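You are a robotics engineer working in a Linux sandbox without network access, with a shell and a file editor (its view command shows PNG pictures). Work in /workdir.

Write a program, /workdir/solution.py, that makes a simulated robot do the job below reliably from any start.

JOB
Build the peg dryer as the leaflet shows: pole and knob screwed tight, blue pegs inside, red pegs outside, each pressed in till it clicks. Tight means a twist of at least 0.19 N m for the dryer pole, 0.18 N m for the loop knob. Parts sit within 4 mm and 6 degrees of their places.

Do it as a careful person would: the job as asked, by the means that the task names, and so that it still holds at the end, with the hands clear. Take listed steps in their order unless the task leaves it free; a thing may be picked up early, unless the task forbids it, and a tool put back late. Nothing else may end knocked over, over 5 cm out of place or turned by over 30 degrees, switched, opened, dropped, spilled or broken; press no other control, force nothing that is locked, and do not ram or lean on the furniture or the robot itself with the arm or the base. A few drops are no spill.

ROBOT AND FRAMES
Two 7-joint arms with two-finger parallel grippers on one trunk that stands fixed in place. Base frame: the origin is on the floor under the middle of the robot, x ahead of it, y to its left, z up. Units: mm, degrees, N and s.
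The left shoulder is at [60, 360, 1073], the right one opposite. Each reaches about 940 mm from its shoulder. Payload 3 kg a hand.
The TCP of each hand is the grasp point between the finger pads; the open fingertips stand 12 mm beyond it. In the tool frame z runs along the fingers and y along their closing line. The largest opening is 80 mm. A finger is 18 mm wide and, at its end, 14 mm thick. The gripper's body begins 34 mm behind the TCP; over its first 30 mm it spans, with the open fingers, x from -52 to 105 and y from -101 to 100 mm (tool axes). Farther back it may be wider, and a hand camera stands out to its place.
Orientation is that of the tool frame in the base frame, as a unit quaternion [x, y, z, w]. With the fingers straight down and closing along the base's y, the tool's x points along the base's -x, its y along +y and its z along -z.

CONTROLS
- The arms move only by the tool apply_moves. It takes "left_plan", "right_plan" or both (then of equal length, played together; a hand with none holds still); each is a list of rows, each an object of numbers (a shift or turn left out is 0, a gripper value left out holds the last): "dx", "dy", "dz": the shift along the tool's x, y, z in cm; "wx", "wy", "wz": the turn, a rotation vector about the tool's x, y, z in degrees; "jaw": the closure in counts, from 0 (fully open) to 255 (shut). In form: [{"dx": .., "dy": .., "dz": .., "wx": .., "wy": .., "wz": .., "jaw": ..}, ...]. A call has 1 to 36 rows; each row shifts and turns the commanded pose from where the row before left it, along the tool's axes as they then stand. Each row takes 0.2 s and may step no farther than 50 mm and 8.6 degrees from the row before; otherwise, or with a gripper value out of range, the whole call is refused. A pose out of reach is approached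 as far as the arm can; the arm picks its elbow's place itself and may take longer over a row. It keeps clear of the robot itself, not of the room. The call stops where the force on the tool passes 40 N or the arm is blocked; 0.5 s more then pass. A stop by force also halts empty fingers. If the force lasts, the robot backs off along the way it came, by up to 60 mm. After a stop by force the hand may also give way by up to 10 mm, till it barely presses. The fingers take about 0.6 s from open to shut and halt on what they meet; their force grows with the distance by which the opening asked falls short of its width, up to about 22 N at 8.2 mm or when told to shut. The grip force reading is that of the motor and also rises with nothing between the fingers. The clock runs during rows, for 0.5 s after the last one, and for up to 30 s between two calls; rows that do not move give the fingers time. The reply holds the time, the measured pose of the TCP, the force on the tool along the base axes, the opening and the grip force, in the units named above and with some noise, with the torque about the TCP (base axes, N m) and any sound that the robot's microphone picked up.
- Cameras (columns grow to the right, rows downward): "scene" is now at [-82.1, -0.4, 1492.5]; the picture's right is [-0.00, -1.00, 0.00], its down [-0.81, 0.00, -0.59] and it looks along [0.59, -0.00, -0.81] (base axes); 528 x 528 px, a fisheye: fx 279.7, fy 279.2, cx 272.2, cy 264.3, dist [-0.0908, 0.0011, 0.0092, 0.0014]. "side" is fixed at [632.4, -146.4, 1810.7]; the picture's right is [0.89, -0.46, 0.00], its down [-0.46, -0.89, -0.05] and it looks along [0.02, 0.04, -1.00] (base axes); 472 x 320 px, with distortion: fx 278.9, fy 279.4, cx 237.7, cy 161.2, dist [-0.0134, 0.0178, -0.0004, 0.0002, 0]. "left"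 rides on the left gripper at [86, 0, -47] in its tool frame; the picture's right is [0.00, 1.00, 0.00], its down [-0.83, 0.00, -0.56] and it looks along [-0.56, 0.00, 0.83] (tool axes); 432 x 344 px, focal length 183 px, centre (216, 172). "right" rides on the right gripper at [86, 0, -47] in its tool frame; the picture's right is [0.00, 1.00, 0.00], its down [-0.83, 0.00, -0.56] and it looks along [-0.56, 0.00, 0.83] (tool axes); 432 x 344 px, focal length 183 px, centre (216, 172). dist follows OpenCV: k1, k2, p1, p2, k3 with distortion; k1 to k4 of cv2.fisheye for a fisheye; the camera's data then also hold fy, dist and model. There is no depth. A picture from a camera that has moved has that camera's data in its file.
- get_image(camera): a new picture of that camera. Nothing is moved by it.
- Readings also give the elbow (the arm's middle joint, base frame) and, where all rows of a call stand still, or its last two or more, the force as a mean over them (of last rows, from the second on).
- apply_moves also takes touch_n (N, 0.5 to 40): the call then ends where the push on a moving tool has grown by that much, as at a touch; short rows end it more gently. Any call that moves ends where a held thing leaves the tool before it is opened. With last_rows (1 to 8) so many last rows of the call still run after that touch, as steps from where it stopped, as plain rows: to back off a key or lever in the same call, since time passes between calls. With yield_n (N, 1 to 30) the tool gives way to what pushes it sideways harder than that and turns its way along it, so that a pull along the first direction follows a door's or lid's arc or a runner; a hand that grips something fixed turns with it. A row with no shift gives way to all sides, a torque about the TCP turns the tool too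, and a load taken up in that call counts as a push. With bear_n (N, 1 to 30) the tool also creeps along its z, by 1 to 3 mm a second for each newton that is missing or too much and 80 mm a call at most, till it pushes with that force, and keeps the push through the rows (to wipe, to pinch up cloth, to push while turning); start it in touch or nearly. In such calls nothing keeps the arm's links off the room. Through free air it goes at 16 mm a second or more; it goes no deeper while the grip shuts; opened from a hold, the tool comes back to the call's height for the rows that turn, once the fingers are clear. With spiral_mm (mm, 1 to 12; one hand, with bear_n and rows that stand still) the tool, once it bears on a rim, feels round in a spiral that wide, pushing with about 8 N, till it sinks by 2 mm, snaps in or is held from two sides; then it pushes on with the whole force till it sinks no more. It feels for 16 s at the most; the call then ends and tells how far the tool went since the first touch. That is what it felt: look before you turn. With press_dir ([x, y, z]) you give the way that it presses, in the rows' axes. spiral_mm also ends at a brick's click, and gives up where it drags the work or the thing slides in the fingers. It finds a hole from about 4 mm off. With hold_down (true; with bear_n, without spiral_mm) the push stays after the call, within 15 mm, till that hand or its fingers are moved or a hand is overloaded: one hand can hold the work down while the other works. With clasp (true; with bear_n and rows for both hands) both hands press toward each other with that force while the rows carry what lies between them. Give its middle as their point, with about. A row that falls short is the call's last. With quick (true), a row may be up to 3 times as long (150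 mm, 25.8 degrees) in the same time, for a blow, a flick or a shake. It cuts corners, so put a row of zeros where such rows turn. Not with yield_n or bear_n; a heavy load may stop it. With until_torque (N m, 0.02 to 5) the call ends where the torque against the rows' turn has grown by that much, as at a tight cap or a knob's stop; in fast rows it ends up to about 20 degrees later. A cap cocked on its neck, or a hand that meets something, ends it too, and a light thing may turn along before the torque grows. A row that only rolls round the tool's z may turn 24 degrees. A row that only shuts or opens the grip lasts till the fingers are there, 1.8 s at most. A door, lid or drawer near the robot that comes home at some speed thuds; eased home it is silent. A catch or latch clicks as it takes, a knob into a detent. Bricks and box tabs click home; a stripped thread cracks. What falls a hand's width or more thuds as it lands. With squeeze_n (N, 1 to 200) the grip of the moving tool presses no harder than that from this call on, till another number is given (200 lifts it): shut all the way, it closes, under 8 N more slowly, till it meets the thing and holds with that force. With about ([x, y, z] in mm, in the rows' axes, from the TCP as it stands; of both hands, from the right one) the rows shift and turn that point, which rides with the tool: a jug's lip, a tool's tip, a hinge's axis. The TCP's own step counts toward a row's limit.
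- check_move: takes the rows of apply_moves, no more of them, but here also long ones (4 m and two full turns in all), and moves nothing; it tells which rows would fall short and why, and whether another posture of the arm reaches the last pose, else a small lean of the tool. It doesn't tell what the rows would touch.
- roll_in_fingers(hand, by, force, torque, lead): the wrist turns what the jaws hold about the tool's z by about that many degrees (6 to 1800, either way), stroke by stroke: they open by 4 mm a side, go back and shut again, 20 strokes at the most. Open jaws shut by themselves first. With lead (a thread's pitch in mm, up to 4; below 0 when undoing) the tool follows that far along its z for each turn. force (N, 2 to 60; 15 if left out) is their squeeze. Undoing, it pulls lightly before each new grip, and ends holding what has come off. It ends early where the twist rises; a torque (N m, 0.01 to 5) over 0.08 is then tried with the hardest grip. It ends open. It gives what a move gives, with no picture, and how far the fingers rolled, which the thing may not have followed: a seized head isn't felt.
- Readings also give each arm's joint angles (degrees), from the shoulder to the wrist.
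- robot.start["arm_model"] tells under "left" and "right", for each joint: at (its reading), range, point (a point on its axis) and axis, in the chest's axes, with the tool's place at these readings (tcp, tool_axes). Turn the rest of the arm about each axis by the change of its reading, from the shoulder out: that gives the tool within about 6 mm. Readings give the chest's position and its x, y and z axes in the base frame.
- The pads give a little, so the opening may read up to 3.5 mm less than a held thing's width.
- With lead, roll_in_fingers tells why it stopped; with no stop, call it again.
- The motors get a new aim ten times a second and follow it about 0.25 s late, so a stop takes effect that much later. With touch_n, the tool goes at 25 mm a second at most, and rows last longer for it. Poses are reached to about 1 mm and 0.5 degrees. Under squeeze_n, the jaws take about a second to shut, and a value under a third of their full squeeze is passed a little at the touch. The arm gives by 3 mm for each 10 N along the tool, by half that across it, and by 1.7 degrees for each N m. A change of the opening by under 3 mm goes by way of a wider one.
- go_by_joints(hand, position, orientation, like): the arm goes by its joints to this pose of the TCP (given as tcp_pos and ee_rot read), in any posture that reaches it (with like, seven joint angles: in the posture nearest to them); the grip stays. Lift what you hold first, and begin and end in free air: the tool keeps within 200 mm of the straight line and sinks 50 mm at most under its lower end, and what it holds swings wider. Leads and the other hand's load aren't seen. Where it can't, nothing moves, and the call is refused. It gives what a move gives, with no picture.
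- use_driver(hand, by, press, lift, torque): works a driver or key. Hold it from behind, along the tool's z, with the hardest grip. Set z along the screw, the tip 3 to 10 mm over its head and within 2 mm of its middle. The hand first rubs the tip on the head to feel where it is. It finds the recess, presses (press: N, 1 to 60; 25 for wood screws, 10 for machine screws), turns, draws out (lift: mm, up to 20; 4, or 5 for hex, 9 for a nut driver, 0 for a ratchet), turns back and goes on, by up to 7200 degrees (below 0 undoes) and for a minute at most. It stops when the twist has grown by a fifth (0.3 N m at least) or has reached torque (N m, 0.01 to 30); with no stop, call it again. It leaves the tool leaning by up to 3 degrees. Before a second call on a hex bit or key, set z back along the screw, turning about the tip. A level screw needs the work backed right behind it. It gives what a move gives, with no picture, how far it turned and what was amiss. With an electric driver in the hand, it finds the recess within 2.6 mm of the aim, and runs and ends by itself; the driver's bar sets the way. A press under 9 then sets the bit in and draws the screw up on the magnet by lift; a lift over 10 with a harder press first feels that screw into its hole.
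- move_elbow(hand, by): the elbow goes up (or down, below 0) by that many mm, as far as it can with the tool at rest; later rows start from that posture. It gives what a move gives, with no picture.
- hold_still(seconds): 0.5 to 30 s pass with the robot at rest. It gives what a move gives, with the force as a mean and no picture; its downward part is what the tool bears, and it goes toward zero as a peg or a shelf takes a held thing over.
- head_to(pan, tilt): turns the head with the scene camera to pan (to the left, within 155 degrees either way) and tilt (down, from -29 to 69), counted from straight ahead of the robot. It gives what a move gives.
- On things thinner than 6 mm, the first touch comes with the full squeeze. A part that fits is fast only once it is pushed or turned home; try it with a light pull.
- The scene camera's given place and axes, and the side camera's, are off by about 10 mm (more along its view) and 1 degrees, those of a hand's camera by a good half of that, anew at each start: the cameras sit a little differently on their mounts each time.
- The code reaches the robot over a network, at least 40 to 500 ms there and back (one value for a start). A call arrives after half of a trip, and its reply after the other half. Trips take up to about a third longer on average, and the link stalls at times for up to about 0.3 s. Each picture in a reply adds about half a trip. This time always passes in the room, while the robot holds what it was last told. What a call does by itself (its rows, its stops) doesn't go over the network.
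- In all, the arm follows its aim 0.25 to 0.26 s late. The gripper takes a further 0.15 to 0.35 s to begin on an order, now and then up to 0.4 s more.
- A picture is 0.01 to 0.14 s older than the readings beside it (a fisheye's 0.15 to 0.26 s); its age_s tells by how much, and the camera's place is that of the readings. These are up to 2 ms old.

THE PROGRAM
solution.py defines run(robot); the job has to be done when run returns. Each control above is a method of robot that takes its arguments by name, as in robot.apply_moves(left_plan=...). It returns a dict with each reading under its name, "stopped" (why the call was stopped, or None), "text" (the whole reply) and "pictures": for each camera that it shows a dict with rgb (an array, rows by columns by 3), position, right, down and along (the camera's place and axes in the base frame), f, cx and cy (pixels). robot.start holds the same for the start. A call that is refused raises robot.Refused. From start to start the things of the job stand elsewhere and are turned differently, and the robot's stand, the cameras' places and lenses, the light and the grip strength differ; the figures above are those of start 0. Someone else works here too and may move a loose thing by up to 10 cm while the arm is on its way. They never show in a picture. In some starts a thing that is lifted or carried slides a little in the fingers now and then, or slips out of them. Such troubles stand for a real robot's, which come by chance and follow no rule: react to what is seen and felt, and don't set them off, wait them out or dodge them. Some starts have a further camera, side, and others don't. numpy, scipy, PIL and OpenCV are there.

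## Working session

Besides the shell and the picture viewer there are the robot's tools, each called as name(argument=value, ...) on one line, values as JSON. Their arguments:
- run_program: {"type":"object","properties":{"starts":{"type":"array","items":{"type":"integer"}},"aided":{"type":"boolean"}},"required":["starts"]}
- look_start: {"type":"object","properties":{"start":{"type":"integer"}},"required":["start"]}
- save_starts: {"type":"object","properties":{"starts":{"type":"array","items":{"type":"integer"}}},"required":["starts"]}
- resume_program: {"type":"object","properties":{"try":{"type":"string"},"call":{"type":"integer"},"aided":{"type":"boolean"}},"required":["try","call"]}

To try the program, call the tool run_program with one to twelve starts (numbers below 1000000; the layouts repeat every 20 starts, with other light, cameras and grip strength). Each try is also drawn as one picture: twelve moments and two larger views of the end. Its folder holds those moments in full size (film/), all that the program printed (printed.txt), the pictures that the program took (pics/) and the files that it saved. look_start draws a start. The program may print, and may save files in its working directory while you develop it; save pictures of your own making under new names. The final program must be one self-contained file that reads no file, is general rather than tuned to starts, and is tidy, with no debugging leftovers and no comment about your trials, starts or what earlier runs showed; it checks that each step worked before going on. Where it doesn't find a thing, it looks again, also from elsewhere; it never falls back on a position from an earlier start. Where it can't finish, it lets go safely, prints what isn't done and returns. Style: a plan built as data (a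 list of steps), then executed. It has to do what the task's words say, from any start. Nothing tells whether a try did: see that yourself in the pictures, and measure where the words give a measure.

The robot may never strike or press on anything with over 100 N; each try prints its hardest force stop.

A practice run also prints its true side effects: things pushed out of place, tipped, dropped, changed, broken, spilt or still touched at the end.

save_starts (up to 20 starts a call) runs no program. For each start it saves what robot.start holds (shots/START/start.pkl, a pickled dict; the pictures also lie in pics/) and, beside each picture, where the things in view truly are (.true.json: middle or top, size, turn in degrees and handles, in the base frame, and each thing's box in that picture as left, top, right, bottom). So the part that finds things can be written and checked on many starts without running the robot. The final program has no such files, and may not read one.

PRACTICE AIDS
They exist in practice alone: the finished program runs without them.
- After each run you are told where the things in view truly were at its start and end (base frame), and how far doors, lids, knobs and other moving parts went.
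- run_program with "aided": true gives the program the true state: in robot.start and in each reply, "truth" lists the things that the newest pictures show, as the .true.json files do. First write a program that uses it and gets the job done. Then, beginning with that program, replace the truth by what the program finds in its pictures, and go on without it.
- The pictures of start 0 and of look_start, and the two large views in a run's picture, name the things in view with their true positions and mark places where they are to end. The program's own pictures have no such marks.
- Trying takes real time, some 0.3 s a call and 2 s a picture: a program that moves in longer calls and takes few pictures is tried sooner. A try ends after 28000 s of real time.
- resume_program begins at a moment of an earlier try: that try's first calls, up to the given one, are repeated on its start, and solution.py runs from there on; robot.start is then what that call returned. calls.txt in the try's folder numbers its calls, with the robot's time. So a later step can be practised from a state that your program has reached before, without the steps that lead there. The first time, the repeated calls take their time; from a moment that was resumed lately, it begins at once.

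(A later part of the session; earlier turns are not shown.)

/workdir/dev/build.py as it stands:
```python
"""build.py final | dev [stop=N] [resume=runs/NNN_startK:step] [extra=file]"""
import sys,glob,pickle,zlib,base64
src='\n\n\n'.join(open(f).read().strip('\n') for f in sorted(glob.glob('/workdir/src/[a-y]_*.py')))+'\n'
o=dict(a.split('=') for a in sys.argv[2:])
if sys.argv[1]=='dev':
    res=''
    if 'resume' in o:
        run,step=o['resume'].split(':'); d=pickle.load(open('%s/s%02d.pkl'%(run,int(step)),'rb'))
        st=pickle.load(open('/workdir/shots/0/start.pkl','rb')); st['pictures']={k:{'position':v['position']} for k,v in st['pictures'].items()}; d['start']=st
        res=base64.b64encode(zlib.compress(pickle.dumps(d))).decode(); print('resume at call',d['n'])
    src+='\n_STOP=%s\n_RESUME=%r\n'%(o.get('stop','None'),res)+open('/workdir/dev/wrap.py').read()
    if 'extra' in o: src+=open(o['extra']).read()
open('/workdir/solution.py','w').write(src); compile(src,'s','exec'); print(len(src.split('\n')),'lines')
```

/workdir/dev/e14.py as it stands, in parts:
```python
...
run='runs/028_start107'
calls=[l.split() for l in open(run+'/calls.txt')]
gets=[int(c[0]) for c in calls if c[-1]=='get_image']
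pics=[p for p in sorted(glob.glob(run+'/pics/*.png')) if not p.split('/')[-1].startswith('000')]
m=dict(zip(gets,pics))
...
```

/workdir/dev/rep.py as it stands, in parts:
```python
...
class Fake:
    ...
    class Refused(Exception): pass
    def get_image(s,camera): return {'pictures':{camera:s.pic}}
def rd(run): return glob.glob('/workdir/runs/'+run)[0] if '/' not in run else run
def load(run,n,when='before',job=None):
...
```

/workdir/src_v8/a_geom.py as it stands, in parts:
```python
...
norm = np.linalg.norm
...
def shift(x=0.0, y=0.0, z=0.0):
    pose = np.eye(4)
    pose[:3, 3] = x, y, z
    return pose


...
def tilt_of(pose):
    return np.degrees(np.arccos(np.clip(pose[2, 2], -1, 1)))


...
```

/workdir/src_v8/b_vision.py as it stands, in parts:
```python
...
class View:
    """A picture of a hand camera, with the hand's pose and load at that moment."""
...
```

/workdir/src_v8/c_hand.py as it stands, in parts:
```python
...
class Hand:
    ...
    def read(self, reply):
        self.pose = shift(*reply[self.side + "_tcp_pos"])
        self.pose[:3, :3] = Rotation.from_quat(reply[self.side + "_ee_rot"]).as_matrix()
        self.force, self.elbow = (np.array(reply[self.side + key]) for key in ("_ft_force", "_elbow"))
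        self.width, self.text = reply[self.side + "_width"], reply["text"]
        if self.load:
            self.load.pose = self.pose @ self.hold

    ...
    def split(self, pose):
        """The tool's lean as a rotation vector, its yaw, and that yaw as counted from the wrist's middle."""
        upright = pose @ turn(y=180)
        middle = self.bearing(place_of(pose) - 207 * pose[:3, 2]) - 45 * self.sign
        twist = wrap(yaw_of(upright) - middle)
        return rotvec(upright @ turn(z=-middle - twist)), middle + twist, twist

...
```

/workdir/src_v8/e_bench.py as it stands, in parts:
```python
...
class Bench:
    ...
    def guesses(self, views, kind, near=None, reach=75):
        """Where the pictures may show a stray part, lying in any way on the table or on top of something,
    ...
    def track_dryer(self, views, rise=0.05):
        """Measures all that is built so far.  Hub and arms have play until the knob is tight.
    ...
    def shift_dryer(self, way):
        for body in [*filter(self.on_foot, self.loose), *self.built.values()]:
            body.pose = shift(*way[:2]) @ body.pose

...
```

View /tmp/o.png

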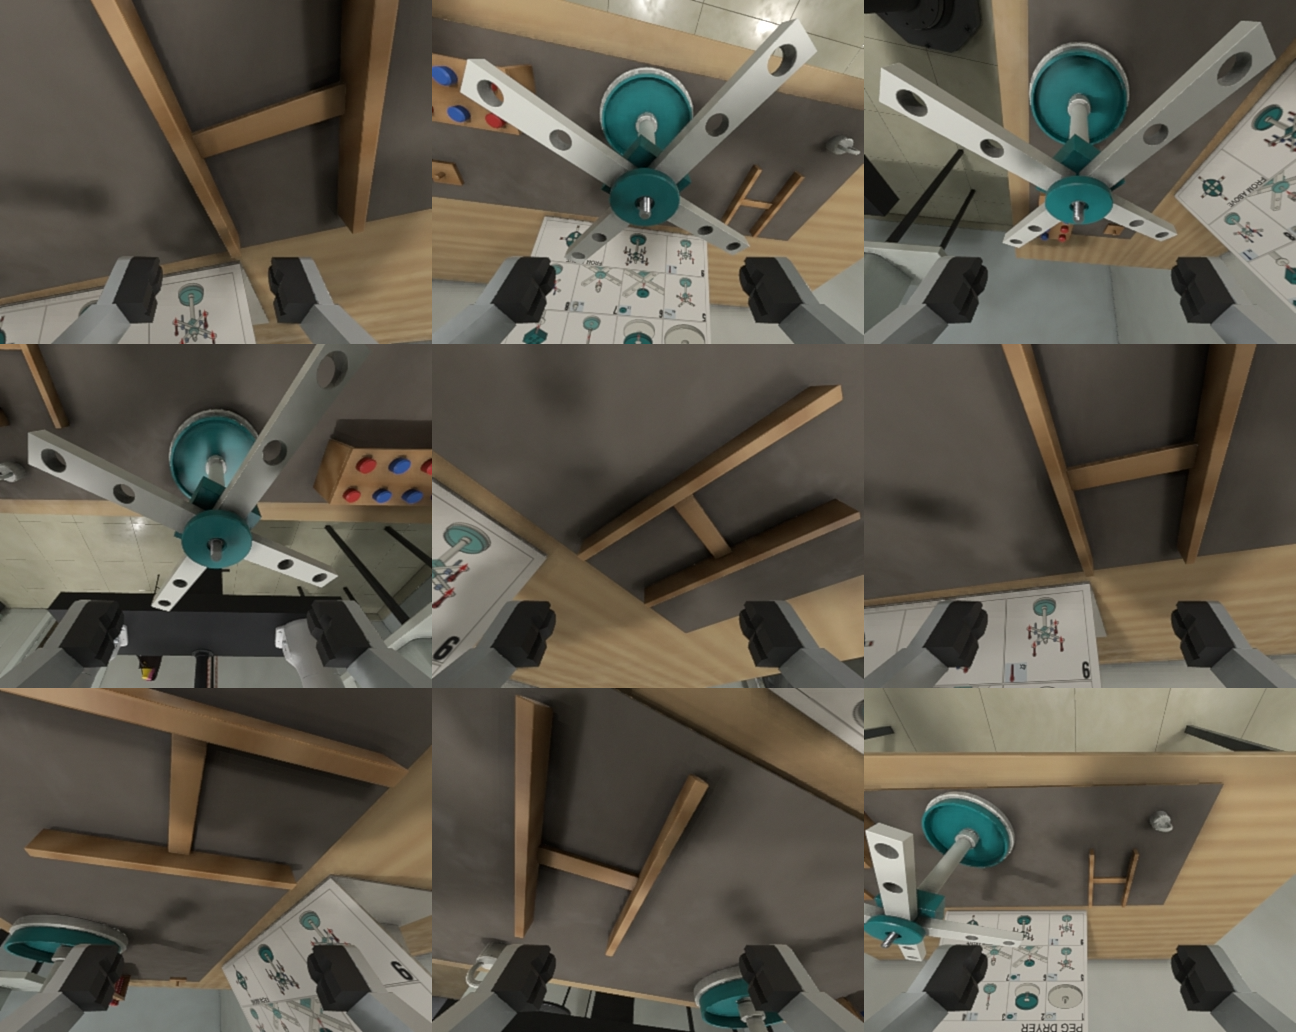

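run_program(starts=[114], aided=true)

```text
start 114: the program ran to its end; ended at 613 s after 233 calls; force stops 0; side effects: none; picture: runs/031_start114/film.png
truly, at the start (base frame, mm): weighted foot middle [766.0, -34.0, 767.0], turned -89.0 degrees; drip dish middle [830.0, -258.0, 758.0], turned -89.0 degrees; square hub middle [634.0, 129.0, 760.0], turned -89.0 degrees; lock disc middle [632.0, 224.0, 753.0], turned -89.0 degrees; dryer arm middle [719.0, 245.0, 766.0], turned -89.0 degrees; dryer arm middle [771.0, 246.0, 766.0], turned -89.0 degrees; dryer arm middle [823.0, 247.0, 766.0], turned -89.0 degrees; dryer arm middle [875.0, 248.0, 766.0], turned -89.0 degrees; dryer pole middle [843.0, -408.0, 855.0], turned -89.0 degrees; loop knob middle [631.0, 314.0, 770.0], turned -89.0 degrees; fork peg middle [634.0, -369.0, 790.0], turned -89.0 degrees; fork peg middle [679.0, -368.0, 790.0], turned -89.0 degrees; fork peg middle [633.0, -279.0, 790.0], turned -89.0 degrees; fork peg middle [677.0, -233.0, 790.0], turned -89.0 degrees; fork peg middle [634.0, -324.0, 790.0], turned -89.0 degrees; fork peg middle [679.0, -323.0, 790.0], turned -89.0 degrees
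truly, at the end (base frame, mm): weighted foot middle [658.0, -28.0, 767.0], turned -96.0 degrees; drip dish middle [658.0, -27.0, 772.0], turned -95.0 degrees; square hub middle [658.0, -29.0, 922.0], turned -116.0 degrees; lock disc middle [659.0, -28.0, 950.0], turned -89.0 degrees; dryer arm middle [724.0, -60.0, 928.0], turned -26.0 degrees; dryer arm middle [592.0, 4.0, 928.0], turned 154.0 degrees; dryer arm middle [690.0, 37.0, 928.0], turned 64.0 degrees; dryer arm middle [626.0, -94.0, 928.0], turned -116.0 degrees; dryer pole middle [658.0, -28.0, 870.0], turned -30.0 degrees; loop knob middle [658.0, -28.0, 982.0], turned 125.0 degrees; fork peg middle [634.0, -369.0, 790.0], turned -89.0 degrees; fork peg middle [679.0, -368.0, 790.0], turned -89.0 degrees; fork peg middle [633.0, -279.0, 790.0], turned -89.0 degrees; fork peg middle [677.0, -233.0, 790.0], turned -89.0 degrees; fork peg middle [634.0, -324.0, 790.0], turned -89.0 degrees; fork peg middle [679.0, -323.0, 790.0], turned -89.0 degrees
 0)
    identify 11.3s 0.88 knob [631. 314. 770.] tilt 0 (est-true [-0.5 -0.2  0.4] tilt 0)
    plan 0.2s knob [631. 314. 770.] tilt 0 left cost 0 width 30 yaw -58 lean 0
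  #221 t584 L14 [630.0, 313.6, 822.8] yaw -58 tilt 0.0 F [0.0, -0.5, 0.4] T [0.01, 0.02, -0.01] w 45.6 q7 -48 sw 5 
  #222 look left
    locate knob moved 0.29 scores 0.91 0.93 any 0.93 supports [0.89, 0.91] [630.64 313.57 749.02  91.2 ] (est-true [-0.4 -0.4  0.5] tilt 0)
  #223 t588 L14 [629.8, 312.9, 763.1] yaw -59 tilt 0.1 F [0.2, 0.0, 0.7] T [0.04, 0.0, 0.0] w 45.6 q7 -47 sw 5 
  #224 look left
    locate knob moved 0.22 scores 0.69 0.72 any 0.78 supports [0.73, 0.34] [630.5  313.66 749.18  91.96] (est-true [-0.5 -0.3  0.6] tilt 0)
  #225 t590 L5 [629.3, 313.9, 772.7] yaw -59 tilt 0.1 F [0.1, 0.1, -0.6] T [0.01, 0.01, -0.03] w 28.5 q7 -47 sw 5 
  #226 t596 L21 [658.0, -28.2, 1007.1] yaw 60 tilt 0.1 F [1.2, -0.2, -0.8] T [0.0, 0.01, -0.01] w 28.5 q7 93 sw -0 
  #227 look left
    load True scores 0.86 0.86 supports [0.68, 0.67] [ 1.14 -0.94 -1.24]  hold-anchor [ 0.09 -0.05 -0.16 -0.   -0.18 -0.  ] (est-true [-0.2 -0.7  0.8] tilt 0) 0.2s
    dryer 0.2s table 748.91 {'foot': 1.0, 'dish': 0.88, 'pole': 0.84, 'hub': 0.75, 'arm': 1.0, 'disc': 0.9} ft[658.4 -28. ] pe[658.4 -27.8] hb[658.  -28.2 911.9 -25.8   0.3] (est-true [ 0.4  0.2 -0.2] tilt 0) YAWS foot -96.0 hub -116.0 pole -30.0 knob 29.0
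  #228 t599 L19 TOUCH [658.4, -27.8, 975.7] yaw 60 tilt 0.3 F [0.3, -0.1, -0.3] T [0.05, 0.06, -0.02] w 28.5 q7 93 sw -1 
    lowered knob off [-0.18 -0.22  7.82]
  #229 t607 L36 [658.0, -27.9, 974.7] yaw 155 tilt 0.3 F [1.6, 0.8, -2.6] T [0.04, 0.05, 0.04] w 28.5 q7 -157 sw 30 
  #230 t609 L7 TOUCH [657.9, -27.9, 974.7] yaw 155 tilt 0.4 F [2.0, 0.4, -1.1] T [-0.01, -0.01, -0.02] w 28.5 q7 -157 sw 30 
  #231 t610 L1 [657.8, -28.0, 974.7] yaw 155 tilt 0.4 F [3.0, 0.3, -0.5] T [0.0, 0.06, 0.0] w 28.5 q7 -157 sw 30 
  #232 t613 L7 [656.5, -28.4, 1035.7] yaw 155 tilt 0.2 F [-0.5, -0.7, -0.2] T [0.04, 0.01, -0.01] w 46.2 q7 -158 sw 29 
  #233 look left
    dryer 0.2s table 748.92 {'foot': 1.0, 'dish': 0.82, 'pole': 0.0, 'hub': 0.86, 'arm': 0.97, 'disc': 0.94} ft[658.7 -28.3] pe[658.4 -28.1] hb[658.  -28.7 912.  -26.4   0.4] (est-true [ 0.4 -0.1 -0.2] tilt 0) YAWS foot -96.0 hub -116.0 pole -30.0 knob 125.0
    seated knob 6.0 score 0.63 [0.  0.  5.5 0.  0.  0. ] (est-true [0.7 0.5 0.4] tilt 0)
done: start the knob on its thread
== STEP 17 screw the knob down (call 233, t 613, cpu 127)
== END t 613 cpu 127
```

save_starts(starts=[114])

```text
shots/114: start.pkl, pics/000_scene.true.json, pics/000_right.true.json, pics/000_left.true.json, pics/000_side.true.json
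```

```bash
cd /workdir && ls runs | tail -3; head -60 runs/031_start114/printed.txt | cut -c1-230; cat dev/resurvey.py; cat dev/restock.py
```

```text
030_start118
030_start119
031_start114
== STEP 0 move the hands aside (call 0, t 0, cpu 0)
  #1 t3 L8 [470.7, 399.0, 1050.0] yaw 0 tilt 0.0 F [0.0, 1.2, -0.5] T [0.04, -0.02, 0.0] w 80.0 q7 -4 sw 2 
  #2 t5 R5 [468.8, -399.9, 1049.3] yaw -0 tilt 0.3 F [-0.2, -0.4, 0.2] T [-0.05, 0.02, 0.0] w 80.1 q7 -4 sw -1 
done: move the hands aside
== STEP 1 find the parts on the left (call 2, t 5, cpu 0)
  #3 t8 L8 [538.9, 168.1, 1028.2] yaw 0 tilt 8.1 F [0.2, 0.8, -0.5] T [0.01, 0.02, 0.01] w 80.0 q7 24 sw -2 
  #4 look left
  #5 t10 L6 [540.4, 341.7, 1030.8] yaw 0 tilt 8.1 F [0.1, 0.4, 0.5] T [-0.01, -0.01, 0.01] w 80.0 q7 2 sw -0 
  #6 look left
    search hub 0.5s ['0.97@631,122,761', '0.60@631,122,761', '0.60@632,120,761', '0.36@632,228,761', '0.35@631,144,761', '0.35@615,222,761', '0.34@634,218,761']
    search disc 0.1s ['0.99@628,222,754']
    search arm 3.7s ['0.87@724,243,767', '0.84@782,246,767', '0.83@837,248,767', '0.78@893,250,767', '0.77@892,245,767', '0.70@899,246,767', '0.69@899,251,767']
    search knob 4.4s ['0.68@831,196,771', '0.68@624,316,771', '0.67@627,314,771', '0.66@888,196,771', '0.65@624,316,771', '0.63@624,316,771', '0.59@738,196,771']
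  #7 t22 L11 [627.8, 169.2, 851.1] yaw 62 tilt 0.5 F [0.4, 0.5, -0.2] T [0.0, 0.04, -0.02] w 80.0 q7 82 sw 3 
  #8 look left
  #9 t27 L15 [591.5, 236.2, 850.9] yaw -18 tilt 25.0 F [-0.1, -0.6, -0.5] T [0.01, 0.0, -0.01] w 80.0 q7 18 sw 5 
  #10 look left
  #11 t30 L8 [637.1, 117.0, 863.7] yaw -18 tilt 22.2 F [0.3, 0.0, 0.2] T [0.06, -0.02, 0.02] w 80.0 q7 14 sw 19 
  #12 look left
  #13 t34 L16 [634.5, 189.8, 840.3] yaw -103 tilt 15.0 F [0.5, -0.3, 0.2] T [0.01, -0.02, 0.01] w 80.0 q7 -77 sw 31 
  #14 look left
  #15 t36 LELBOW [634.5, 189.7, 840.1] yaw -103 tilt 15.0 F [-0.2, 1.1, 1.1] T [0.04, -0.02, -0.02] w 80.0 q7 -102 sw 6 >> left hand out of reach, approached as far as the arm can: row 1
  #16 t38 L5 [706.9, 198.2, 909.4] yaw -103 tilt 0.2 F [-0.3, -0.1, -0.1] T [0.0, 0.01, 0.03] w 80.0 q7 -87 sw 2 
  #17 look left
  #18 t42 L13 [634.5, 170.5, 849.7] yaw 167 tilt 0.3 F [-0.1, 0.4, 0.0] T [-0.01, -0.02, -0.03] w 80.0 q7 -164 sw 12 
  #19 look left
    mount 2.2s [ 0.47 -0.94 19.61  0.16 -0.11  0.11] rise -0.80 doubtful [] offset [ 0.17 -0.97  0.18] 8 {'hub': 0.95, 'disc': 0.83, 'arm': 0.93, 'knob': 0.57} 
       hub [633.78 128.65 749.12   0.9 ] (est-true [-0.2 -0.3  0.1] tilt 0) 
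       disc [632.04 224.14 748.95   0.  ] (est-true [0.  0.1 0.5] tilt 0) 
       arm [718.06 300.34 752.37 -89.  ] (est-true [0.  0.3 0.9] tilt 0) 
       arm [770.12 301.2  752.29 -89.  ] (est-true [0.1 0.2 0.8] tilt 0) 
       arm [822.28 302.04 752.21 -89.04] (est-true [0.2 0.  0.7] tilt 0) 
       arm [874.44 302.84 752.27 -89.14] (est-true [ 0.3 -0.2  0.8] tilt 0) 
       knob [823.11 201.69 749.2   82.88] (est-true [ 192.1 -112.3    0.6] tilt 0)
done: find the parts on the left
== STEP 2 find the parts on the right (call 19, t 42, cpu 12)
  #20 t50 L26 [469.7, 399.3, 1049.6] yaw -0 tilt 0.2 F [0.4, 0.5, 0.3] T [-0.02, -0.01, 0.01] w 80.0 q7 -9 sw -3 
  #21 t53 R8 [538.2, -172.7, 1029.4] yaw 0 tilt 7.9 F [-0.6, 0.0, 0.4] T [0.01, 0.0, -0.02] w 80.1 q7 23 sw 2 
  #22 look right
  #23 t55 R6 [540.4, -340.4, 1029.9] yaw -0 tilt 7.8 F [0.4, 1.1, 0.5] T [0.0, 0.0, -0.03] w 80.1 q7 2 sw 0 
  #24 look right
    search foot 0.6s ['1.00@777,-34,767']
    search dish 0.2s ['1.00@836,-265,758']
    search blue peg 0.2s ['1.00@635,-330,790', '1.00@636,-285,790', '1.00@635,-375,790', '0.97@684,-285,790', '0.26@595,-334,790', '0.24@603,-298,790', '0.24@603,-336,790']
    search red peg 0.2s ['1.00@684,-239,790', '1.00@682,-330,790', '1.00@682,-375,790', '0.99@635,-240,790', '0.21@595,-231,790', '0.19@597,-253,790']
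    search pole 0.8s ['0.78@855,-415,855', '0.78@864,-417,855', '0.77@846,-414,855', '0.53@933,-430,855', '0.28@798,-405,855', '0.21@781,-403,855', '0.19@730,-393,855']
  #25 t61 R13 [658.5, -304.3, 909.0] yaw -75 tilt 0.2 F [0.0, -1.2, -0.1] T [-0.01, -0.02, 0.02] w 80.1 q7 81 sw -0 
  #26 look right
  #27 t65 R15 [598.5, -262.1, 909.1] yaw 5 tilt 24.8 F [-0.3, 0.6, 0.0] T [0.0, 0.03, 0.0] w 80.1 q7 28 sw -3 
  #28 look right
  #29 t68 R8 [686.8, -354.9, 920.8] yaw 5 tilt 21.9 F [0.2, -1.0, 0.0] T [0.0, 0.03, -0.01] w 80.1 q7 2 sw -9 
  #30 look right
  #31 t72 R16 [659.8, -326.2, 898.1] yaw 90 tilt 14.8 F [-1.1, 0.1, 0.2] T [-0.01, -0.02, 0.02] w 80.1 q7 -90 sw -16 
  #32 look right
  #33 t74 RELBOW [659.7, -326.2, 898.0] yaw 90 tilt 14.9 F [-0.4, -0.4, 0.0] T [0.0, 0.04, -0.01] w 80.1 q7 -94 sw -13 >> right hand out of reach, approached as far as the arm can: row 1
  #34 t76 R5 [588.4, -351.4, 967.3] yaw 90 tilt 0.2 F [-0.2, -0.4, 0.3] T [-0.02, -0.01, 0.03] w 80.1 q7 -86 sw -2 
  #35 look right
  #36 t80 R13 [663.8, -307.7, 906.8] yaw -180 tilt 0.2 F [-0.2, -0.1, -0.9] T [-0.02, 0.02, 0.03] w 80.1 q7 -161 sw -17 
  #37 look right
    mount 4.9s [ 3.75 -1.31  3.28  0.35  0.38 -0.41] rise -0.02 doubtful [] offset [-0.08  0.73 -0.09] 8 {'foot': 0.81, 'dish': 0.76, 'blue': 0.85, 'red ': 0.86, 'pole': 0.78} 
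"""replays the surveys of recorded runs"""
exec(open('/workdir/dev/rep.py').read().split("if __name__")[0])
_fit=fit
def fit(*a,**k):
    global SUP; SUP=_fit(*a,**k); return SUP
_search=search
def search(v,kind,*a):
    r=_search(v,kind,*a); n=KINDS[kind].count; d=[]
    for s,b in r:
        if not overlaps(b,[x for _,x in d]): d.append((s,b))
    print('   ',kind,['%.2f'%s for s,b in d[:n]],'next',['%.2f@%d,%d'%(s,*b.middle[:2]) for s,b in d[n:n+1]]); return r
for run in sys.argv[1:]:
    L=looks(run); r=Fake(); j=Job(r); print(run)
    for i in (1,2):
        a=pickle.load(open('%s/s%02d.pkl'%(rd(run),i),'rb'))['n']
        try: b=pickle.load(open('%s/s%02d.pkl'%(rd(run),i+1),'rb'))['n']
        except FileNotFoundError: break
        ns=[n for n in L if a<n<=b]; h=j.hand=j.hands[PLAN[i].hand]; vs=[]
        for n in ns:
            v=load(run,n)[1]; v.hand=h; vs.append(v)
        j.outlooks=lambda: iter([vs[:2]]); j.look_round=lambda *a: vs[-6:]; t=time.time()
        try: j.survey(**PLAN[i].details)
        except Trouble as e: print('TROUBLE',e)
        print('  ',h.side,len(ns),'%.0fs'%(time.time()-t),'missing',{k:j.missing(k) for k in PLAN[i].details['kinds'] if j.missing(k)},' '.join('%s %.2f'%(b.kind[:4],s) for b,s in SUP.items()))
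    print('  ',[(b.kind,np.round(b.middle).tolist()) for b in j.fixtures])
"""restock.py run kind view... : guesses (and with near=x,y,z identify) on recorded views"""
exec(open('/workdir/dev/rep.py').read().split("if __name__")[0])
run,kind=sys.argv[1:3]; ns=[int(a) for a in sys.argv[3:] if '=' not in a]; o={k:eval(v) for k,v in (a.split('=') for a in sys.argv[3:] if '=' in a)}
j,_=load(run,ns[-1]); vs=[load(run,n,job=j)[1] for n in ns]; t=time.time()
def d(b): return '%s t%.0f'%(np.round(b.middle).astype(int),tilt_of(b.pose))
if 'near' in o:
    _p=polish
    def polish(*a):
        r=_p(*a); print('  %.2f'%r[0],d(r[1]),'overlap' if overlaps(r[1],j.bodies) else '',end=';'); return r
    n=len(j.loose); j.identify(vs,kind,np.array(o['near'])); print('\n',d(j.loose[-1]) if len(j.loose)>n else None)
else: print(['%.2f %s'%(s,d(b)) for s,b in j.guesses(vs,kind)[:8]])
print('%.0fs'%(time.time()-t))
```

```bash
cd /workdir && sed -n '/STEP 16/,$p' runs/031_start114/printed.txt | grep -v 'look left\|polish' | cut -c1-200 | head -50; grep -ho "mount .*'knob': [0-9.]*" runs/0[12]*/printed.txt | grep -o "'hub.*" | sort | awk '{print $NF}' | sort -n | tr '\n' ' '; echo; grep -h "search knob" runs/02[3-9]*/printed.txt | cut -c1-150 | head -40
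cat > solution.py <<'E'
def run(robot):
    print(robot.start["text"])
    for rows in ([dict(dz=-0.5)] * 8, [dict(dy=1)] * 4, [dict(dy=-1)] * 4):
        r = robot.apply_moves(left_plan=rows)
        print("-----", rows[0], r["text"])
E
```

```text
== STEP 16 start the knob on its thread (call 190, t 459, cpu 60)
    plan 0.0s None
    plan 0.4s knob [823. 202. 771.] tilt 0 left cost 12 width 30 yaw -37 lean 15
  #191 t465 L17 [810.9, 211.9, 823.7] yaw -37 tilt 15.2 F [0.4, 0.4, -0.3] T [0.01, 0.01, 0.02] w 46.1 q7 -28 sw 9 
start the knob on its thread: the knob is no longer where it was
  #193 t468 L10 [804.0, 216.7, 861.9] yaw -37 tilt 15.2 F [0.8, -0.3, -0.7] T [-0.03, 0.0, 0.0] w 59.9 q7 -28 sw 9 
  #194 t472 L13 [638.3, -31.6, 1026.0] yaw 12 tilt 0.3 F [0.1, -0.2, 0.1] T [-0.02, -0.01, 0.01] w 79.9 q7 48 sw 4 
  #196 t476 L15 [651.0, 11.5, 1022.0] yaw -78 tilt 10.1 F [0.3, 0.1, -0.3] T [-0.01, -0.02, 0.0] w 79.9 q7 -48 sw 10 
  #198 t480 L16 [679.4, -27.2, 1026.8] yaw -178 tilt 0.3 F [0.3, 0.2, -1.0] T [0.02, 0.04, 0.01] w 79.9 q7 -136 sw 23 
    dryer 0.7s table 748.91 {'foot': 0.89, 'dish': 0.84, 'pole': 0.83, 'hub': 0.89, 'arm': 0.98, 'disc': 0.87} ft[658.6 -27.8] pe[658.4 -27.7] hb[658.1 -28.3 911.8 -25.7   0.2] (est-true [ 0.4  0.3 -0
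    dryer 0.7s table 748.89 {'foot': 0.9, 'dish': 0.83, 'pole': 0.81, 'hub': 0.87, 'arm': 0.98, 'disc': 0.85} ft[658.6 -27.8] pe[658.4 -27.7] hb[658.1 -28.2 911.8 -25.7   0.2] (est-true [ 0.4  0.3 -0.
  #200 t490 L34 [808.2, 209.7, 845.3] yaw 54 tilt 0.1 F [0.0, 0.5, -0.1] T [-0.01, 0.01, -0.02] w 79.9 q7 62 sw -7 
  #202 t493 L11 [799.9, 213.2, 843.4] yaw -11 tilt 4.9 F [1.2, 0.2, -0.5] T [0.01, 0.01, 0.0] w 79.9 q7 2 sw 4 
  #204 t497 L12 [805.3, 237.5, 840.1] yaw -76 tilt 14.9 F [-0.3, 0.2, 0.0] T [0.03, 0.02, -0.03] w 79.9 q7 -68 sw 20 
  #206 t501 L14 [814.5, 213.7, 844.5] yaw -156 tilt 0.1 F [0.3, 0.5, -0.4] T [0.02, -0.03, 0.01] w 79.9 q7 -134 sw 28 
    search knob 10.3s ['0.18@830,245,763', '0.18@792,231,784', '0.18@830,241,764', '0.17@872,184,783', '0.16@831,235,763', '0.16@830,239,764', '0.15@775,185,783']
    identify 13.4s 0.60 nothing
  #208 t520 L23 [540.2, 170.4, 1029.8] yaw 0 tilt 8.1 F [0.3, 0.0, 0.2] T [-0.03, 0.03, -0.02] w 79.9 q7 23 sw -2 
  #210 t522 L6 [539.0, 340.0, 1030.1] yaw 0 tilt 8.1 F [0.0, -0.3, 0.9] T [0.02, 0.01, 0.05] w 79.9 q7 1 sw -1 
    search knob 37.2s ['0.91@630,315,770', '0.86@631,315,770', '0.53@536,30,953', '0.52@543,24,953', '0.51@545,24,953', '0.49@538,31,953', '0.49@703,-173,823']
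  #212 t556 L11 [627.3, 313.1, 855.3] yaw 60 tilt 0.3 F [0.3, -0.3, 0.2] T [-0.02, 0.0, 0.0] w 79.9 q7 68 sw 4 
  #214 t559 L11 [618.0, 314.9, 854.0] yaw -4 tilt 4.9 F [0.7, -0.4, -0.6] T [0.01, -0.01, 0.01] w 79.9 q7 10 sw 8 
  #216 t563 L12 [620.9, 338.9, 850.8] yaw -69 tilt 15.0 F [-0.8, 1.3, -0.6] T [-0.01, 0.01, -0.03] w 79.9 q7 -66 sw 22 
  #218 t565 LELBOW [620.9, 338.7, 850.4] yaw -69 tilt 15.0 F [0.2, -0.2, -1.3] T [0.02, -0.05, 0.02] w 79.9 q7 -81 sw 9 >> left hand out of reach, approached as far as the arm can: row 1
  #219 t568 L14 [632.7, 317.6, 854.9] yaw -149 tilt 0.3 F [-0.1, 1.0, 0.0] T [0.0, -0.02, -0.02] w 79.9 q7 -132 sw 13 
    search knob 8.3s ['0.82@630,313,770', '0.79@630,315,770', '0.76@631,314,770', '0.60@630,315,770', '0.56@630,315,770', '0.48@636,308,763', '0.48@633,306,764']
    identify 11.3s 0.88 knob [631. 314. 770.] tilt 0 (est-true [-0.5 -0.2  0.4] tilt 0)
    plan 0.2s knob [631. 314. 770.] tilt 0 left cost 0 width 30 yaw -58 lean 0
  #221 t584 L14 [630.0, 313.6, 822.8] yaw -58 tilt 0.0 F [0.0, -0.5, 0.4] T [0.01, 0.02, -0.01] w 45.6 q7 -48 sw 5 
    locate knob moved 0.29 scores 0.91 0.93 any 0.93 supports [0.89, 0.91] [630.64 313.57 749.02  91.2 ] (est-true [-0.4 -0.4  0.5] tilt 0)
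  #223 t588 L14 [629.8, 312.9, 763.1] yaw -59 tilt 0.1 F [0.2, 0.0, 0.7] T [0.04, 0.0, 0.0] w 45.6 q7 -47 sw 5 
    locate knob moved 0.22 scores 0.69 0.72 any 0.78 supports [0.73, 0.34] [630.5  313.66 749.18  91.96] (est-true [-0.5 -0.3  0.6] tilt 0)
  #225 t590 L5 [629.3, 313.9, 772.7] yaw -59 tilt 0.1 F [0.1, 0.1, -0.6] T [0.01, 0.01, -0.03] w 28.5 q7 -47 sw 5 
  #226 t596 L21 [658.0, -28.2, 1007.1] yaw 60 tilt 0.1 F [1.2, -0.2, -0.8] T [0.0, 0.01, -0.01] w 28.5 q7 93 sw -0 
    load True scores 0.86 0.86 supports [0.68, 0.67] [ 1.14 -0.94 -1.24]  hold-anchor [ 0.09 -0.05 -0.16 -0.   -0.18 -0.  ] (est-true [-0.2 -0.7  0.8] tilt 0) 0.2s
    dryer 0.2s table 748.91 {'foot': 1.0, 'dish': 0.88, 'pole': 0.84, 'hub': 0.75, 'arm': 1.0, 'disc': 0.9} ft[658.4 -28. ] pe[658.4 -27.8] hb[658.  -28.2 911.9 -25.8   0.3] (est-true [ 0.4  0.2 -0.2]
  #228 t599 L19 TOUCH [658.4, -27.8, 975.7] yaw 60 tilt 0.3 F [0.3, -0.1, -0.3] T [0.05, 0.06, -0.02] w 28.5 q7 93 sw -1 
    lowered knob off [-0.18 -0.22  7.82]
  #229 t607 L36 [658.0, -27.9, 974.7] yaw 155 tilt 0.3 F [1.6, 0.8, -2.6] T [0.04, 0.05, 0.04] w 28.5 q7 -157 sw 30 
  #230 t609 L7 TOUCH [657.9, -27.9, 974.7] yaw 155 tilt 0.4 F [2.0, 0.4, -1.1] T [-0.01, -0.01, -0.02] w 28.5 q7 -157 sw 30 
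  #231 t610 L1 [657.8, -28.0, 974.7] yaw 155 tilt 0.4 F [3.0, 0.3, -0.5] T [0.0, 0.06, 0.0] w 28.5 q7 -157 sw 30 
  #232 t613 L7 [656.5, -28.4, 1035.7] yaw 155 tilt 0.2 F [-0.5, -0.7, -0.2] T [0.04, 0.01, -0.01] w 46.2 q7 -158 sw 29 
    dryer 0.2s table 748.92 {'foot': 1.0, 'dish': 0.82, 'pole': 0.0, 'hub': 0.86, 'arm': 0.97, 'disc': 0.94} ft[658.7 -28.3] pe[658.4 -28.1] hb[658.  -28.7 912.  -26.4   0.4] (est-true [ 0.4 -0.1 -0.2
    seated knob 6.0 score 0.63 [0.  0.  5.5 0.  0.  0. ] (est-true [0.7 0.5 0.4] tilt 0)
done: start the knob on its thread
== STEP 17 screw the knob down (call 233, t 613, cpu 127)
== END t 613 cpu 127
0.79 0.79 0.8 0.81 0.82 0.83 0.84 0.85 0.85 0.85 0.85 0.86 0.86 0.86 0.86 0.87 0.87 0.87 0.87 0.88 0.88 0.88 0.89 0.89 0.89 0.89 0.89 0.9 0.9 0.9 0.9 0.91 0.91 
    search knob 4.5s ['0.90@623,319,771', '0.88@623,319,771', '0.82@624,319,771', '0.77@624,319,771', '0.77@624,319,771', '0.70@627,324,771', '0.67@84
    search knob 4.9s ['0.88@627,331,771', '0.87@627,332,771', '0.80@626,331,771', '0.79@626,331,771', '0.78@629,334,771', '0.73@627,331,771', '0.58@89
    search knob 4.9s ['0.87@626,315,771', '0.86@627,315,771', '0.81@629,316,771', '0.64@895,207,771', '0.56@785,200,771', '0.54@840,201,771', '0.54@73
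    search knob 4.6s ['0.92@615,320,771', '0.89@615,319,771', '0.85@617,324,771', '0.84@615,320,771', '0.77@613,320,771', '0.72@614,324,771', '0.71@61
    search knob 5.2s ['0.91@637,324,771', '0.88@635,321,771', '0.81@634,321,771', '0.76@637,324,771', '0.75@635,321,771', '0.72@636,320,771', '0.71@63
    search knob 5.9s ['0.91@634,318,771', '0.90@635,318,771', '0.80@633,319,771', '0.78@633,319,771', '0.74@633,318,771', '0.60@848,193,771', '0.55@84
    search knob 5.7s ['0.83@622,313,771', '0.82@620,313,771', '0.81@624,316,771', '0.79@624,314,771', '0.76@624,316,771', '0.76@624,315,771', '0.72@62
    search knob 5.8s ['0.89@627,314,771', '0.80@627,314,771', '0.76@625,313,771', '0.73@627,314,771', '0.70@625,313,771', '0.58@790,195,771', '0.57@84
    search knob 4.6s ['0.94@624,318,771', '0.84@625,315,771', '0.84@623,317,771', '0.80@623,317,771', '0.74@622,318,771', '0.62@871,201,771', '0.59@63
    search knob 5.1s ['0.90@622,325,771', '0.87@624,325,771', '0.86@624,325,771', '0.81@624,325,771', '0.80@621,325,771', '0.78@624,325,771', '0.56@88
    search knob 5.8s ['0.80@612,326,771', '0.78@612,325,771', '0.72@614,328,771', '0.72@613,328,771', '0.68@822,211,771', '0.68@612,327,771', '0.56@60
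    search knob 5.9s ['0.90@625,319,771', '0.85@627,319,771', '0.78@625,319,771', '0.72@625,316,771', '0.64@630,324,771', '0.60@839,191,771', '0.57@84
    search knob 5.7s ['0.86@635,327,771', '0.82@635,328,771', '0.77@635,328,771', '0.76@637,329,771', '0.74@636,328,771', '0.74@635,329,771', '0.70@63
    search knob 5.8s ['0.92@629,309,771', '0.88@629,309,771', '0.81@629,306,771', '0.72@629,309,771', '0.72@627,309,771', '0.71@823,190,771', '0.57@84
    search knob 6.1s ['0.90@625,330,771', '0.88@625,330,771', '0.79@625,330,771', '0.77@625,331,771', '0.75@625,330,771', '0.63@835,211,771', '0.63@83
    search knob 6.0s ['0.93@627,313,771', '0.90@625,314,771', '0.82@628,313,771', '0.77@626,315,771', '0.77@627,313,771', '0.58@893,196,771', '0.56@83
    search knob 6.6s ['0.89@608,330,771', '0.79@606,330,771', '0.79@606,328,771', '0.79@609,331,771', '0.78@611,331,771', '0.69@798,215,771', '0.55@87
    search knob 56.6s ['0.93@623,237,770', '0.91@623,236,770', '0.82@623,236,770', '0.80@623,236,770', '0.69@614,-43,954', '0.62@631,-61,953', '0.61@6
    search knob 13.5s ['0.88@622,235,770', '0.76@624,239,770', '0.74@622,238,770', '0.70@622,237,770', '0.64@624,238,770', '0.58@622,238,770', '0.52@6
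    search knob 6.5s ['0.86@615,338,771', '0.83@615,338,771', '0.75@615,336,771', '0.74@614,336,771', '0.73@614,338,771', '0.68@624,338,771', '0.51@62
    search knob 6.2s ['0.90@618,330,771', '0.86@618,330,771', '0.79@618,329,771', '0.77@624,330,771', '0.77@624,334,771', '0.77@619,330,771', '0.75@61
    search knob 7.2s ['0.94@626,330,771', '0.87@626,330,771', '0.83@627,330,771', '0.81@626,330,771', '0.80@628,330,771', '0.73@626,330,771', '0.55@83
    search knob 5.1s ['0.96@630,326,771', '0.92@630,326,771', '0.85@628,325,771', '0.81@628,326,771', '0.81@630,325,771', '0.67@871,207,771', '0.57@84
```

resume_program(try="030_start114", call=221)

```text
start 114: the program ran to its end; ended at 604 s after 3 calls; force stops 0; side effects: none; picture: runs/033_start114/film.png
truly, at the start (base frame, mm): weighted foot middle [766.0, -34.0, 767.0], turned -89.0 degrees; drip dish middle [830.0, -258.0, 758.0], turned -89.0 degrees; square hub middle [634.0, 129.0, 760.0], turned -89.0 degrees; lock disc middle [632.0, 224.0, 753.0], turned -89.0 degrees; dryer arm middle [719.0, 245.0, 766.0], turned -89.0 degrees; dryer arm middle [771.0, 246.0, 766.0], turned -89.0 degrees; dryer arm middle [823.0, 247.0, 766.0], turned -89.0 degrees; dryer arm middle [875.0, 248.0, 766.0], turned -89.0 degrees; dryer pole middle [843.0, -408.0, 855.0], turned -89.0 degrees; loop knob middle [631.0, 314.0, 770.0], turned -89.0 degrees; fork peg middle [634.0, -369.0, 790.0], turned -89.0 degrees; fork peg middle [679.0, -368.0, 790.0], turned -89.0 degrees; fork peg middle [633.0, -279.0, 790.0], turned -89.0 degrees; fork peg middle [677.0, -233.0, 790.0], turned -89.0 degrees; fork peg middle [634.0, -324.0, 790.0], turned -89.0 degrees; fork peg middle [679.0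, -323.0, 790.0], turned -89.0 degrees
truly, at the end (base frame, mm): weighted foot middle [656.0, -33.0, 767.0], turned -96.0 degrees; drip dish middle [656.0, -32.0, 772.0], turned -95.0 degrees; square hub middle [657.0, -33.0, 922.0], turned -118.0 degrees; lock disc middle [656.0, -33.0, 950.0], turned -89.0 degrees; dryer arm middle [722.0, -66.0, 928.0], turned -28.0 degrees; dryer arm middle [592.0, 1.0, 928.0], turned 152.0 degrees; dryer arm middle [691.0, 32.0, 928.0], turned 62.0 degrees; dryer arm middle [623.0, -97.0, 928.0], turned -118.0 degrees; dryer pole middle [656.0, -33.0, 870.0], turned -31.0 degrees; loop knob middle [631.0, 314.0, 770.0], turned -89.0 degrees; fork peg middle [635.0, -369.0, 790.0], turned -89.0 degrees; fork peg middle [679.0, -368.0, 790.0], turned -89.0 degrees; fork peg middle [633.0, -279.0, 790.0], turned -89.0 degrees; fork peg middle [677.0, -233.0, 790.0], turned -89.0 degrees; fork peg middle [634.0, -324.0, 790.0], turned -89.0 degrees; fork peg middle [679.0, -323.0, 790.0], turned -89.0 degrees
': -0.5} time: 600.4
left_tcp_pos: [519.1, -168.2, 976.6]
left_ee_rot: [0.55, 0.805, 0.219, 0.042]
left_ft_force: [0.2, 0.1, -0.3]
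left_torque: [0.01, 0.01, -0.01]
left_width: 59.8
left_grip_force: 0.1
left_joint angles: [48.7, 35.3, 8.5, 82.8, -32.2, 70.7, 0.3]
left_elbow: [216.5, 164.2, 1285.8]
left hand out of reach, approached as far as the arm can: row 1 (row 1: the arm would meet the other arm; short by 6.0 mm and 0.0 degrees)
right_tcp_pos: [473.6, -401.4, 1048.7]
right_ee_rot: [-0.005, 1.0, 0.001, 0.001]
right_ft_force: [0.1, -0.9, 0.6]
right_torque: [0.0, -0.04, 0.01]
right_width: 51.6
right_grip_force: 0.1
right_joint angles: [-15.0, -21.7, 8.8, 144.7, 4.1, 56.8, -9.6]
right_elbow: [24.9, -336.1, 1395.8]
left joints allow a turn about the tool's z of: [220.0, -80.0]
chest position: [0.0, -0.0, 1073.0]
chest axes: [[1.0, 0.0, 0.0], [0.0, 1.0, 0.0], [0.0, 0.0, 1.0]]
head pan, tilt: [-21.9, 28.7]
----- {'dy': 1} time: 601.9
left_tcp_pos: [553.7, -156.0, 992.4]
left_ee_rot: [0.55, 0.805, 0.219, 0.04]
left_ft_force: [0.3, -0.6, -0.6]
left_torque: [0.0, 0.0, 0.03]
left_width: 59.8
left_grip_force: 0.1
left_joint angles: [46.7, 36.5, 7.8, 78.7, -31.8, 72.0, -3.6]
left_elbow: [223.1, 168.6, 1275.8]
right_tcp_pos: [473.6, -401.4, 1048.7]
right_ee_rot: [-0.005, 1.0, 0.001, 0.001]
right_ft_force: [0.2, 0.3, 0.3]
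right_torque: [0.01, 0.0, -0.05]
right_width: 51.6
right_grip_force: 0.1
right_joint angles: [-15.0, -21.7, 8.8, 144.7, 4.1, 56.8, -9.6]
right_elbow: [24.9, -336.1, 1395.8]
left joints allow a turn about the tool's z of: [210.0, -130.0]
chest position: [-0.1, -0.0, 1073.0]
chest axes: [[1.0, 0.0, 0.0001], [0.0, 1.0, 0.0], [-0.0001, 0.0, 1.0]]
head pan, tilt: [-21.9, 28.7]
----- {'dy': -1} time: 603.5
left_tcp_pos: [519.5, -168.2, 976.8]
left_ee_rot: [0.55, 0.805, 0.219, 0.042]
left_ft_force: [-0.5, 0.8, -0.1]
left_torque: [-0.04, 0.03, -0.02]
left_width: 59.8
left_grip_force: 0.0
left_joint angles: [48.7, 35.3, 8.5, 82.8, -32.2, 70.7, 0.4]
left_elbow: [216.0, 164.2, 1280.2]
right_tcp_pos: [473.6, -401.3, 1048.7]
right_ee_rot: [-0.005, 1.0, 0.001, 0.001]
right_ft_force: [-0.8, 0.9, -0.5]
right_torque: [-0.01, 0.02, -0.01]
right_width: 51.6
right_grip_force: 0.1
right_joint angles: [-15.0, -21.7, 8.8, 144.7, 4.1, 56.8, -9.6]
right_elbow: [24.9, -336.1, 1395.8]
left joints allow a turn about the tool's z of: [220.0, -120.0]
chest position: [0.0, -0.0, 1073.0]
chest axes: [[1.0, 0.0, 0.0], [0.0, 1.0, 0.0], [0.0, 0.0, 1.0]]
head pan, tilt: [-21.9, 28.7]
```

```bash
cd /workdir && python3 dev/build.py final >/dev/null && cat > dev/fin.py <<'E'
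"""views from the pictures of a run of the final program"""
exec(open('/workdir/dev/rep.py').read().split("if __name__")[0])
import json
from PIL import Image
def picmap(run):
    calls=[l.split() for l in open('/workdir/runs/'+run+'/calls.txt')]
    gets=[int(c[0]) for c in calls if c[-1]=='get_image']
    return dict(zip(gets,[p for p in sorted(glob.glob('/workdir/runs/'+run+'/pics/*.png')) if not p.split('/')[-1].startswith('000')]))
def fview(run,j,n,width=80):
    p=picmap(run)[n]; d=json.load(open(p.replace('.png','.json'))); d={k:np.array(v) if isinstance(v,list) else v for k,v in d.items()}
    d['rgb']=np.array(Image.open(p).convert('RGB')); h=j.hands['left' if 'left' in p else 'right']; h.width=width
    nom=shift(*(d['position']+h.offset)); nom[:3,:3]=Rotation.from_matrix(np.array([d[k] for k in('right','down','along')]).T).as_matrix()
    v=View(h,d,nom); v.raw=d['rgb']; v.name=str(n); v.truth=None; return v
E
cat > dev/e16.py <<'E'
exec(open('/workdir/dev/fin.py').read())
j,_=load('031_start114',211,'before'); j.shift_dryer(np.array([-2,-5,0])); j.track_dryer([fview('030_start114',j,n) for n in (194,196,198)])
vs=[fview('030_start114',j,n) for n in (208,210)]
_bd=best_distinct
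def best_distinct(g,o):
    r=_bd(g,o); real=[(round(float(x[0]),2),round(tilt_of(x[1].pose))) for x in sorted(g,key=lambda x:-x[0]) if norm(x[1].middle-[631,314,770])<12]
    print(len(g),'kept',len(r),'last %.2f'%r[-1][0],'real',real[:6]); return r
t=time.time()
print(['%.2f %s'%(s,np.round(b.middle)) for s,b in j.guesses(vs,'knob')[:8]], time.time()-t)
E
python3 dev/e16.py
grep -h "    mount" runs/0[123]*/printed.txt | grep -o "{.*}" | python3 -c "
import sys,collections
d=collections.defaultdict(list)
for l in sys.stdin:
    for k,v in eval(l).items(): d[k].append(v)
for k,v in d.items(): print(k,len(v),sorted(v)[:8])"
```

```text
3596 kept 80 last 1.00 real [(1.0, 0), (1.0, 0), (1.0, 0), (0.99, 0), (0.95, 0), (0.94, 0)]
80 kept 75 last 0.00 real []
['0.52 [544.  24. 954.]', '0.52 [533.  32. 954.]', '0.47 [544.  25. 954.]', '0.46 [531.  33. 954.]', '0.45 [533.  32. 954.]', '0.42 [533.  31. 954.]', '0.41 [ 693. -172.  824.]', '0.38 [537.  30. 954.]'] 39.84739279747009
hub 34 [0.3, 0.83, 0.84, 0.85, 0.85, 0.86, 0.88, 0.89]
disc 34 [0.8, 0.81, 0.81, 0.83, 0.83, 0.83, 0.84, 0.84]
arm 34 [0.28, 0.84, 0.85, 0.86, 0.89, 0.9, 0.91, 0.91]
knob 34 [0.57, 0.79, 0.79, 0.8, 0.81, 0.82, 0.83, 0.84]
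foot 33 [0.75, 0.75, 0.77, 0.79, 0.81, 0.83, 0.86, 0.86]
dish 33 [0.72, 0.74, 0.76, 0.76, 0.76, 0.76, 0.78, 0.78]
blue 33 [0.84, 0.84, 0.85, 0.85, 0.85, 0.85, 0.86, 0.87]
red  33 [0.81, 0.82, 0.83, 0.84, 0.84, 0.85, 0.86, 0.86]
pole 33 [0.71, 0.74, 0.75, 0.77, 0.77, 0.78, 0.78, 0.78]
```

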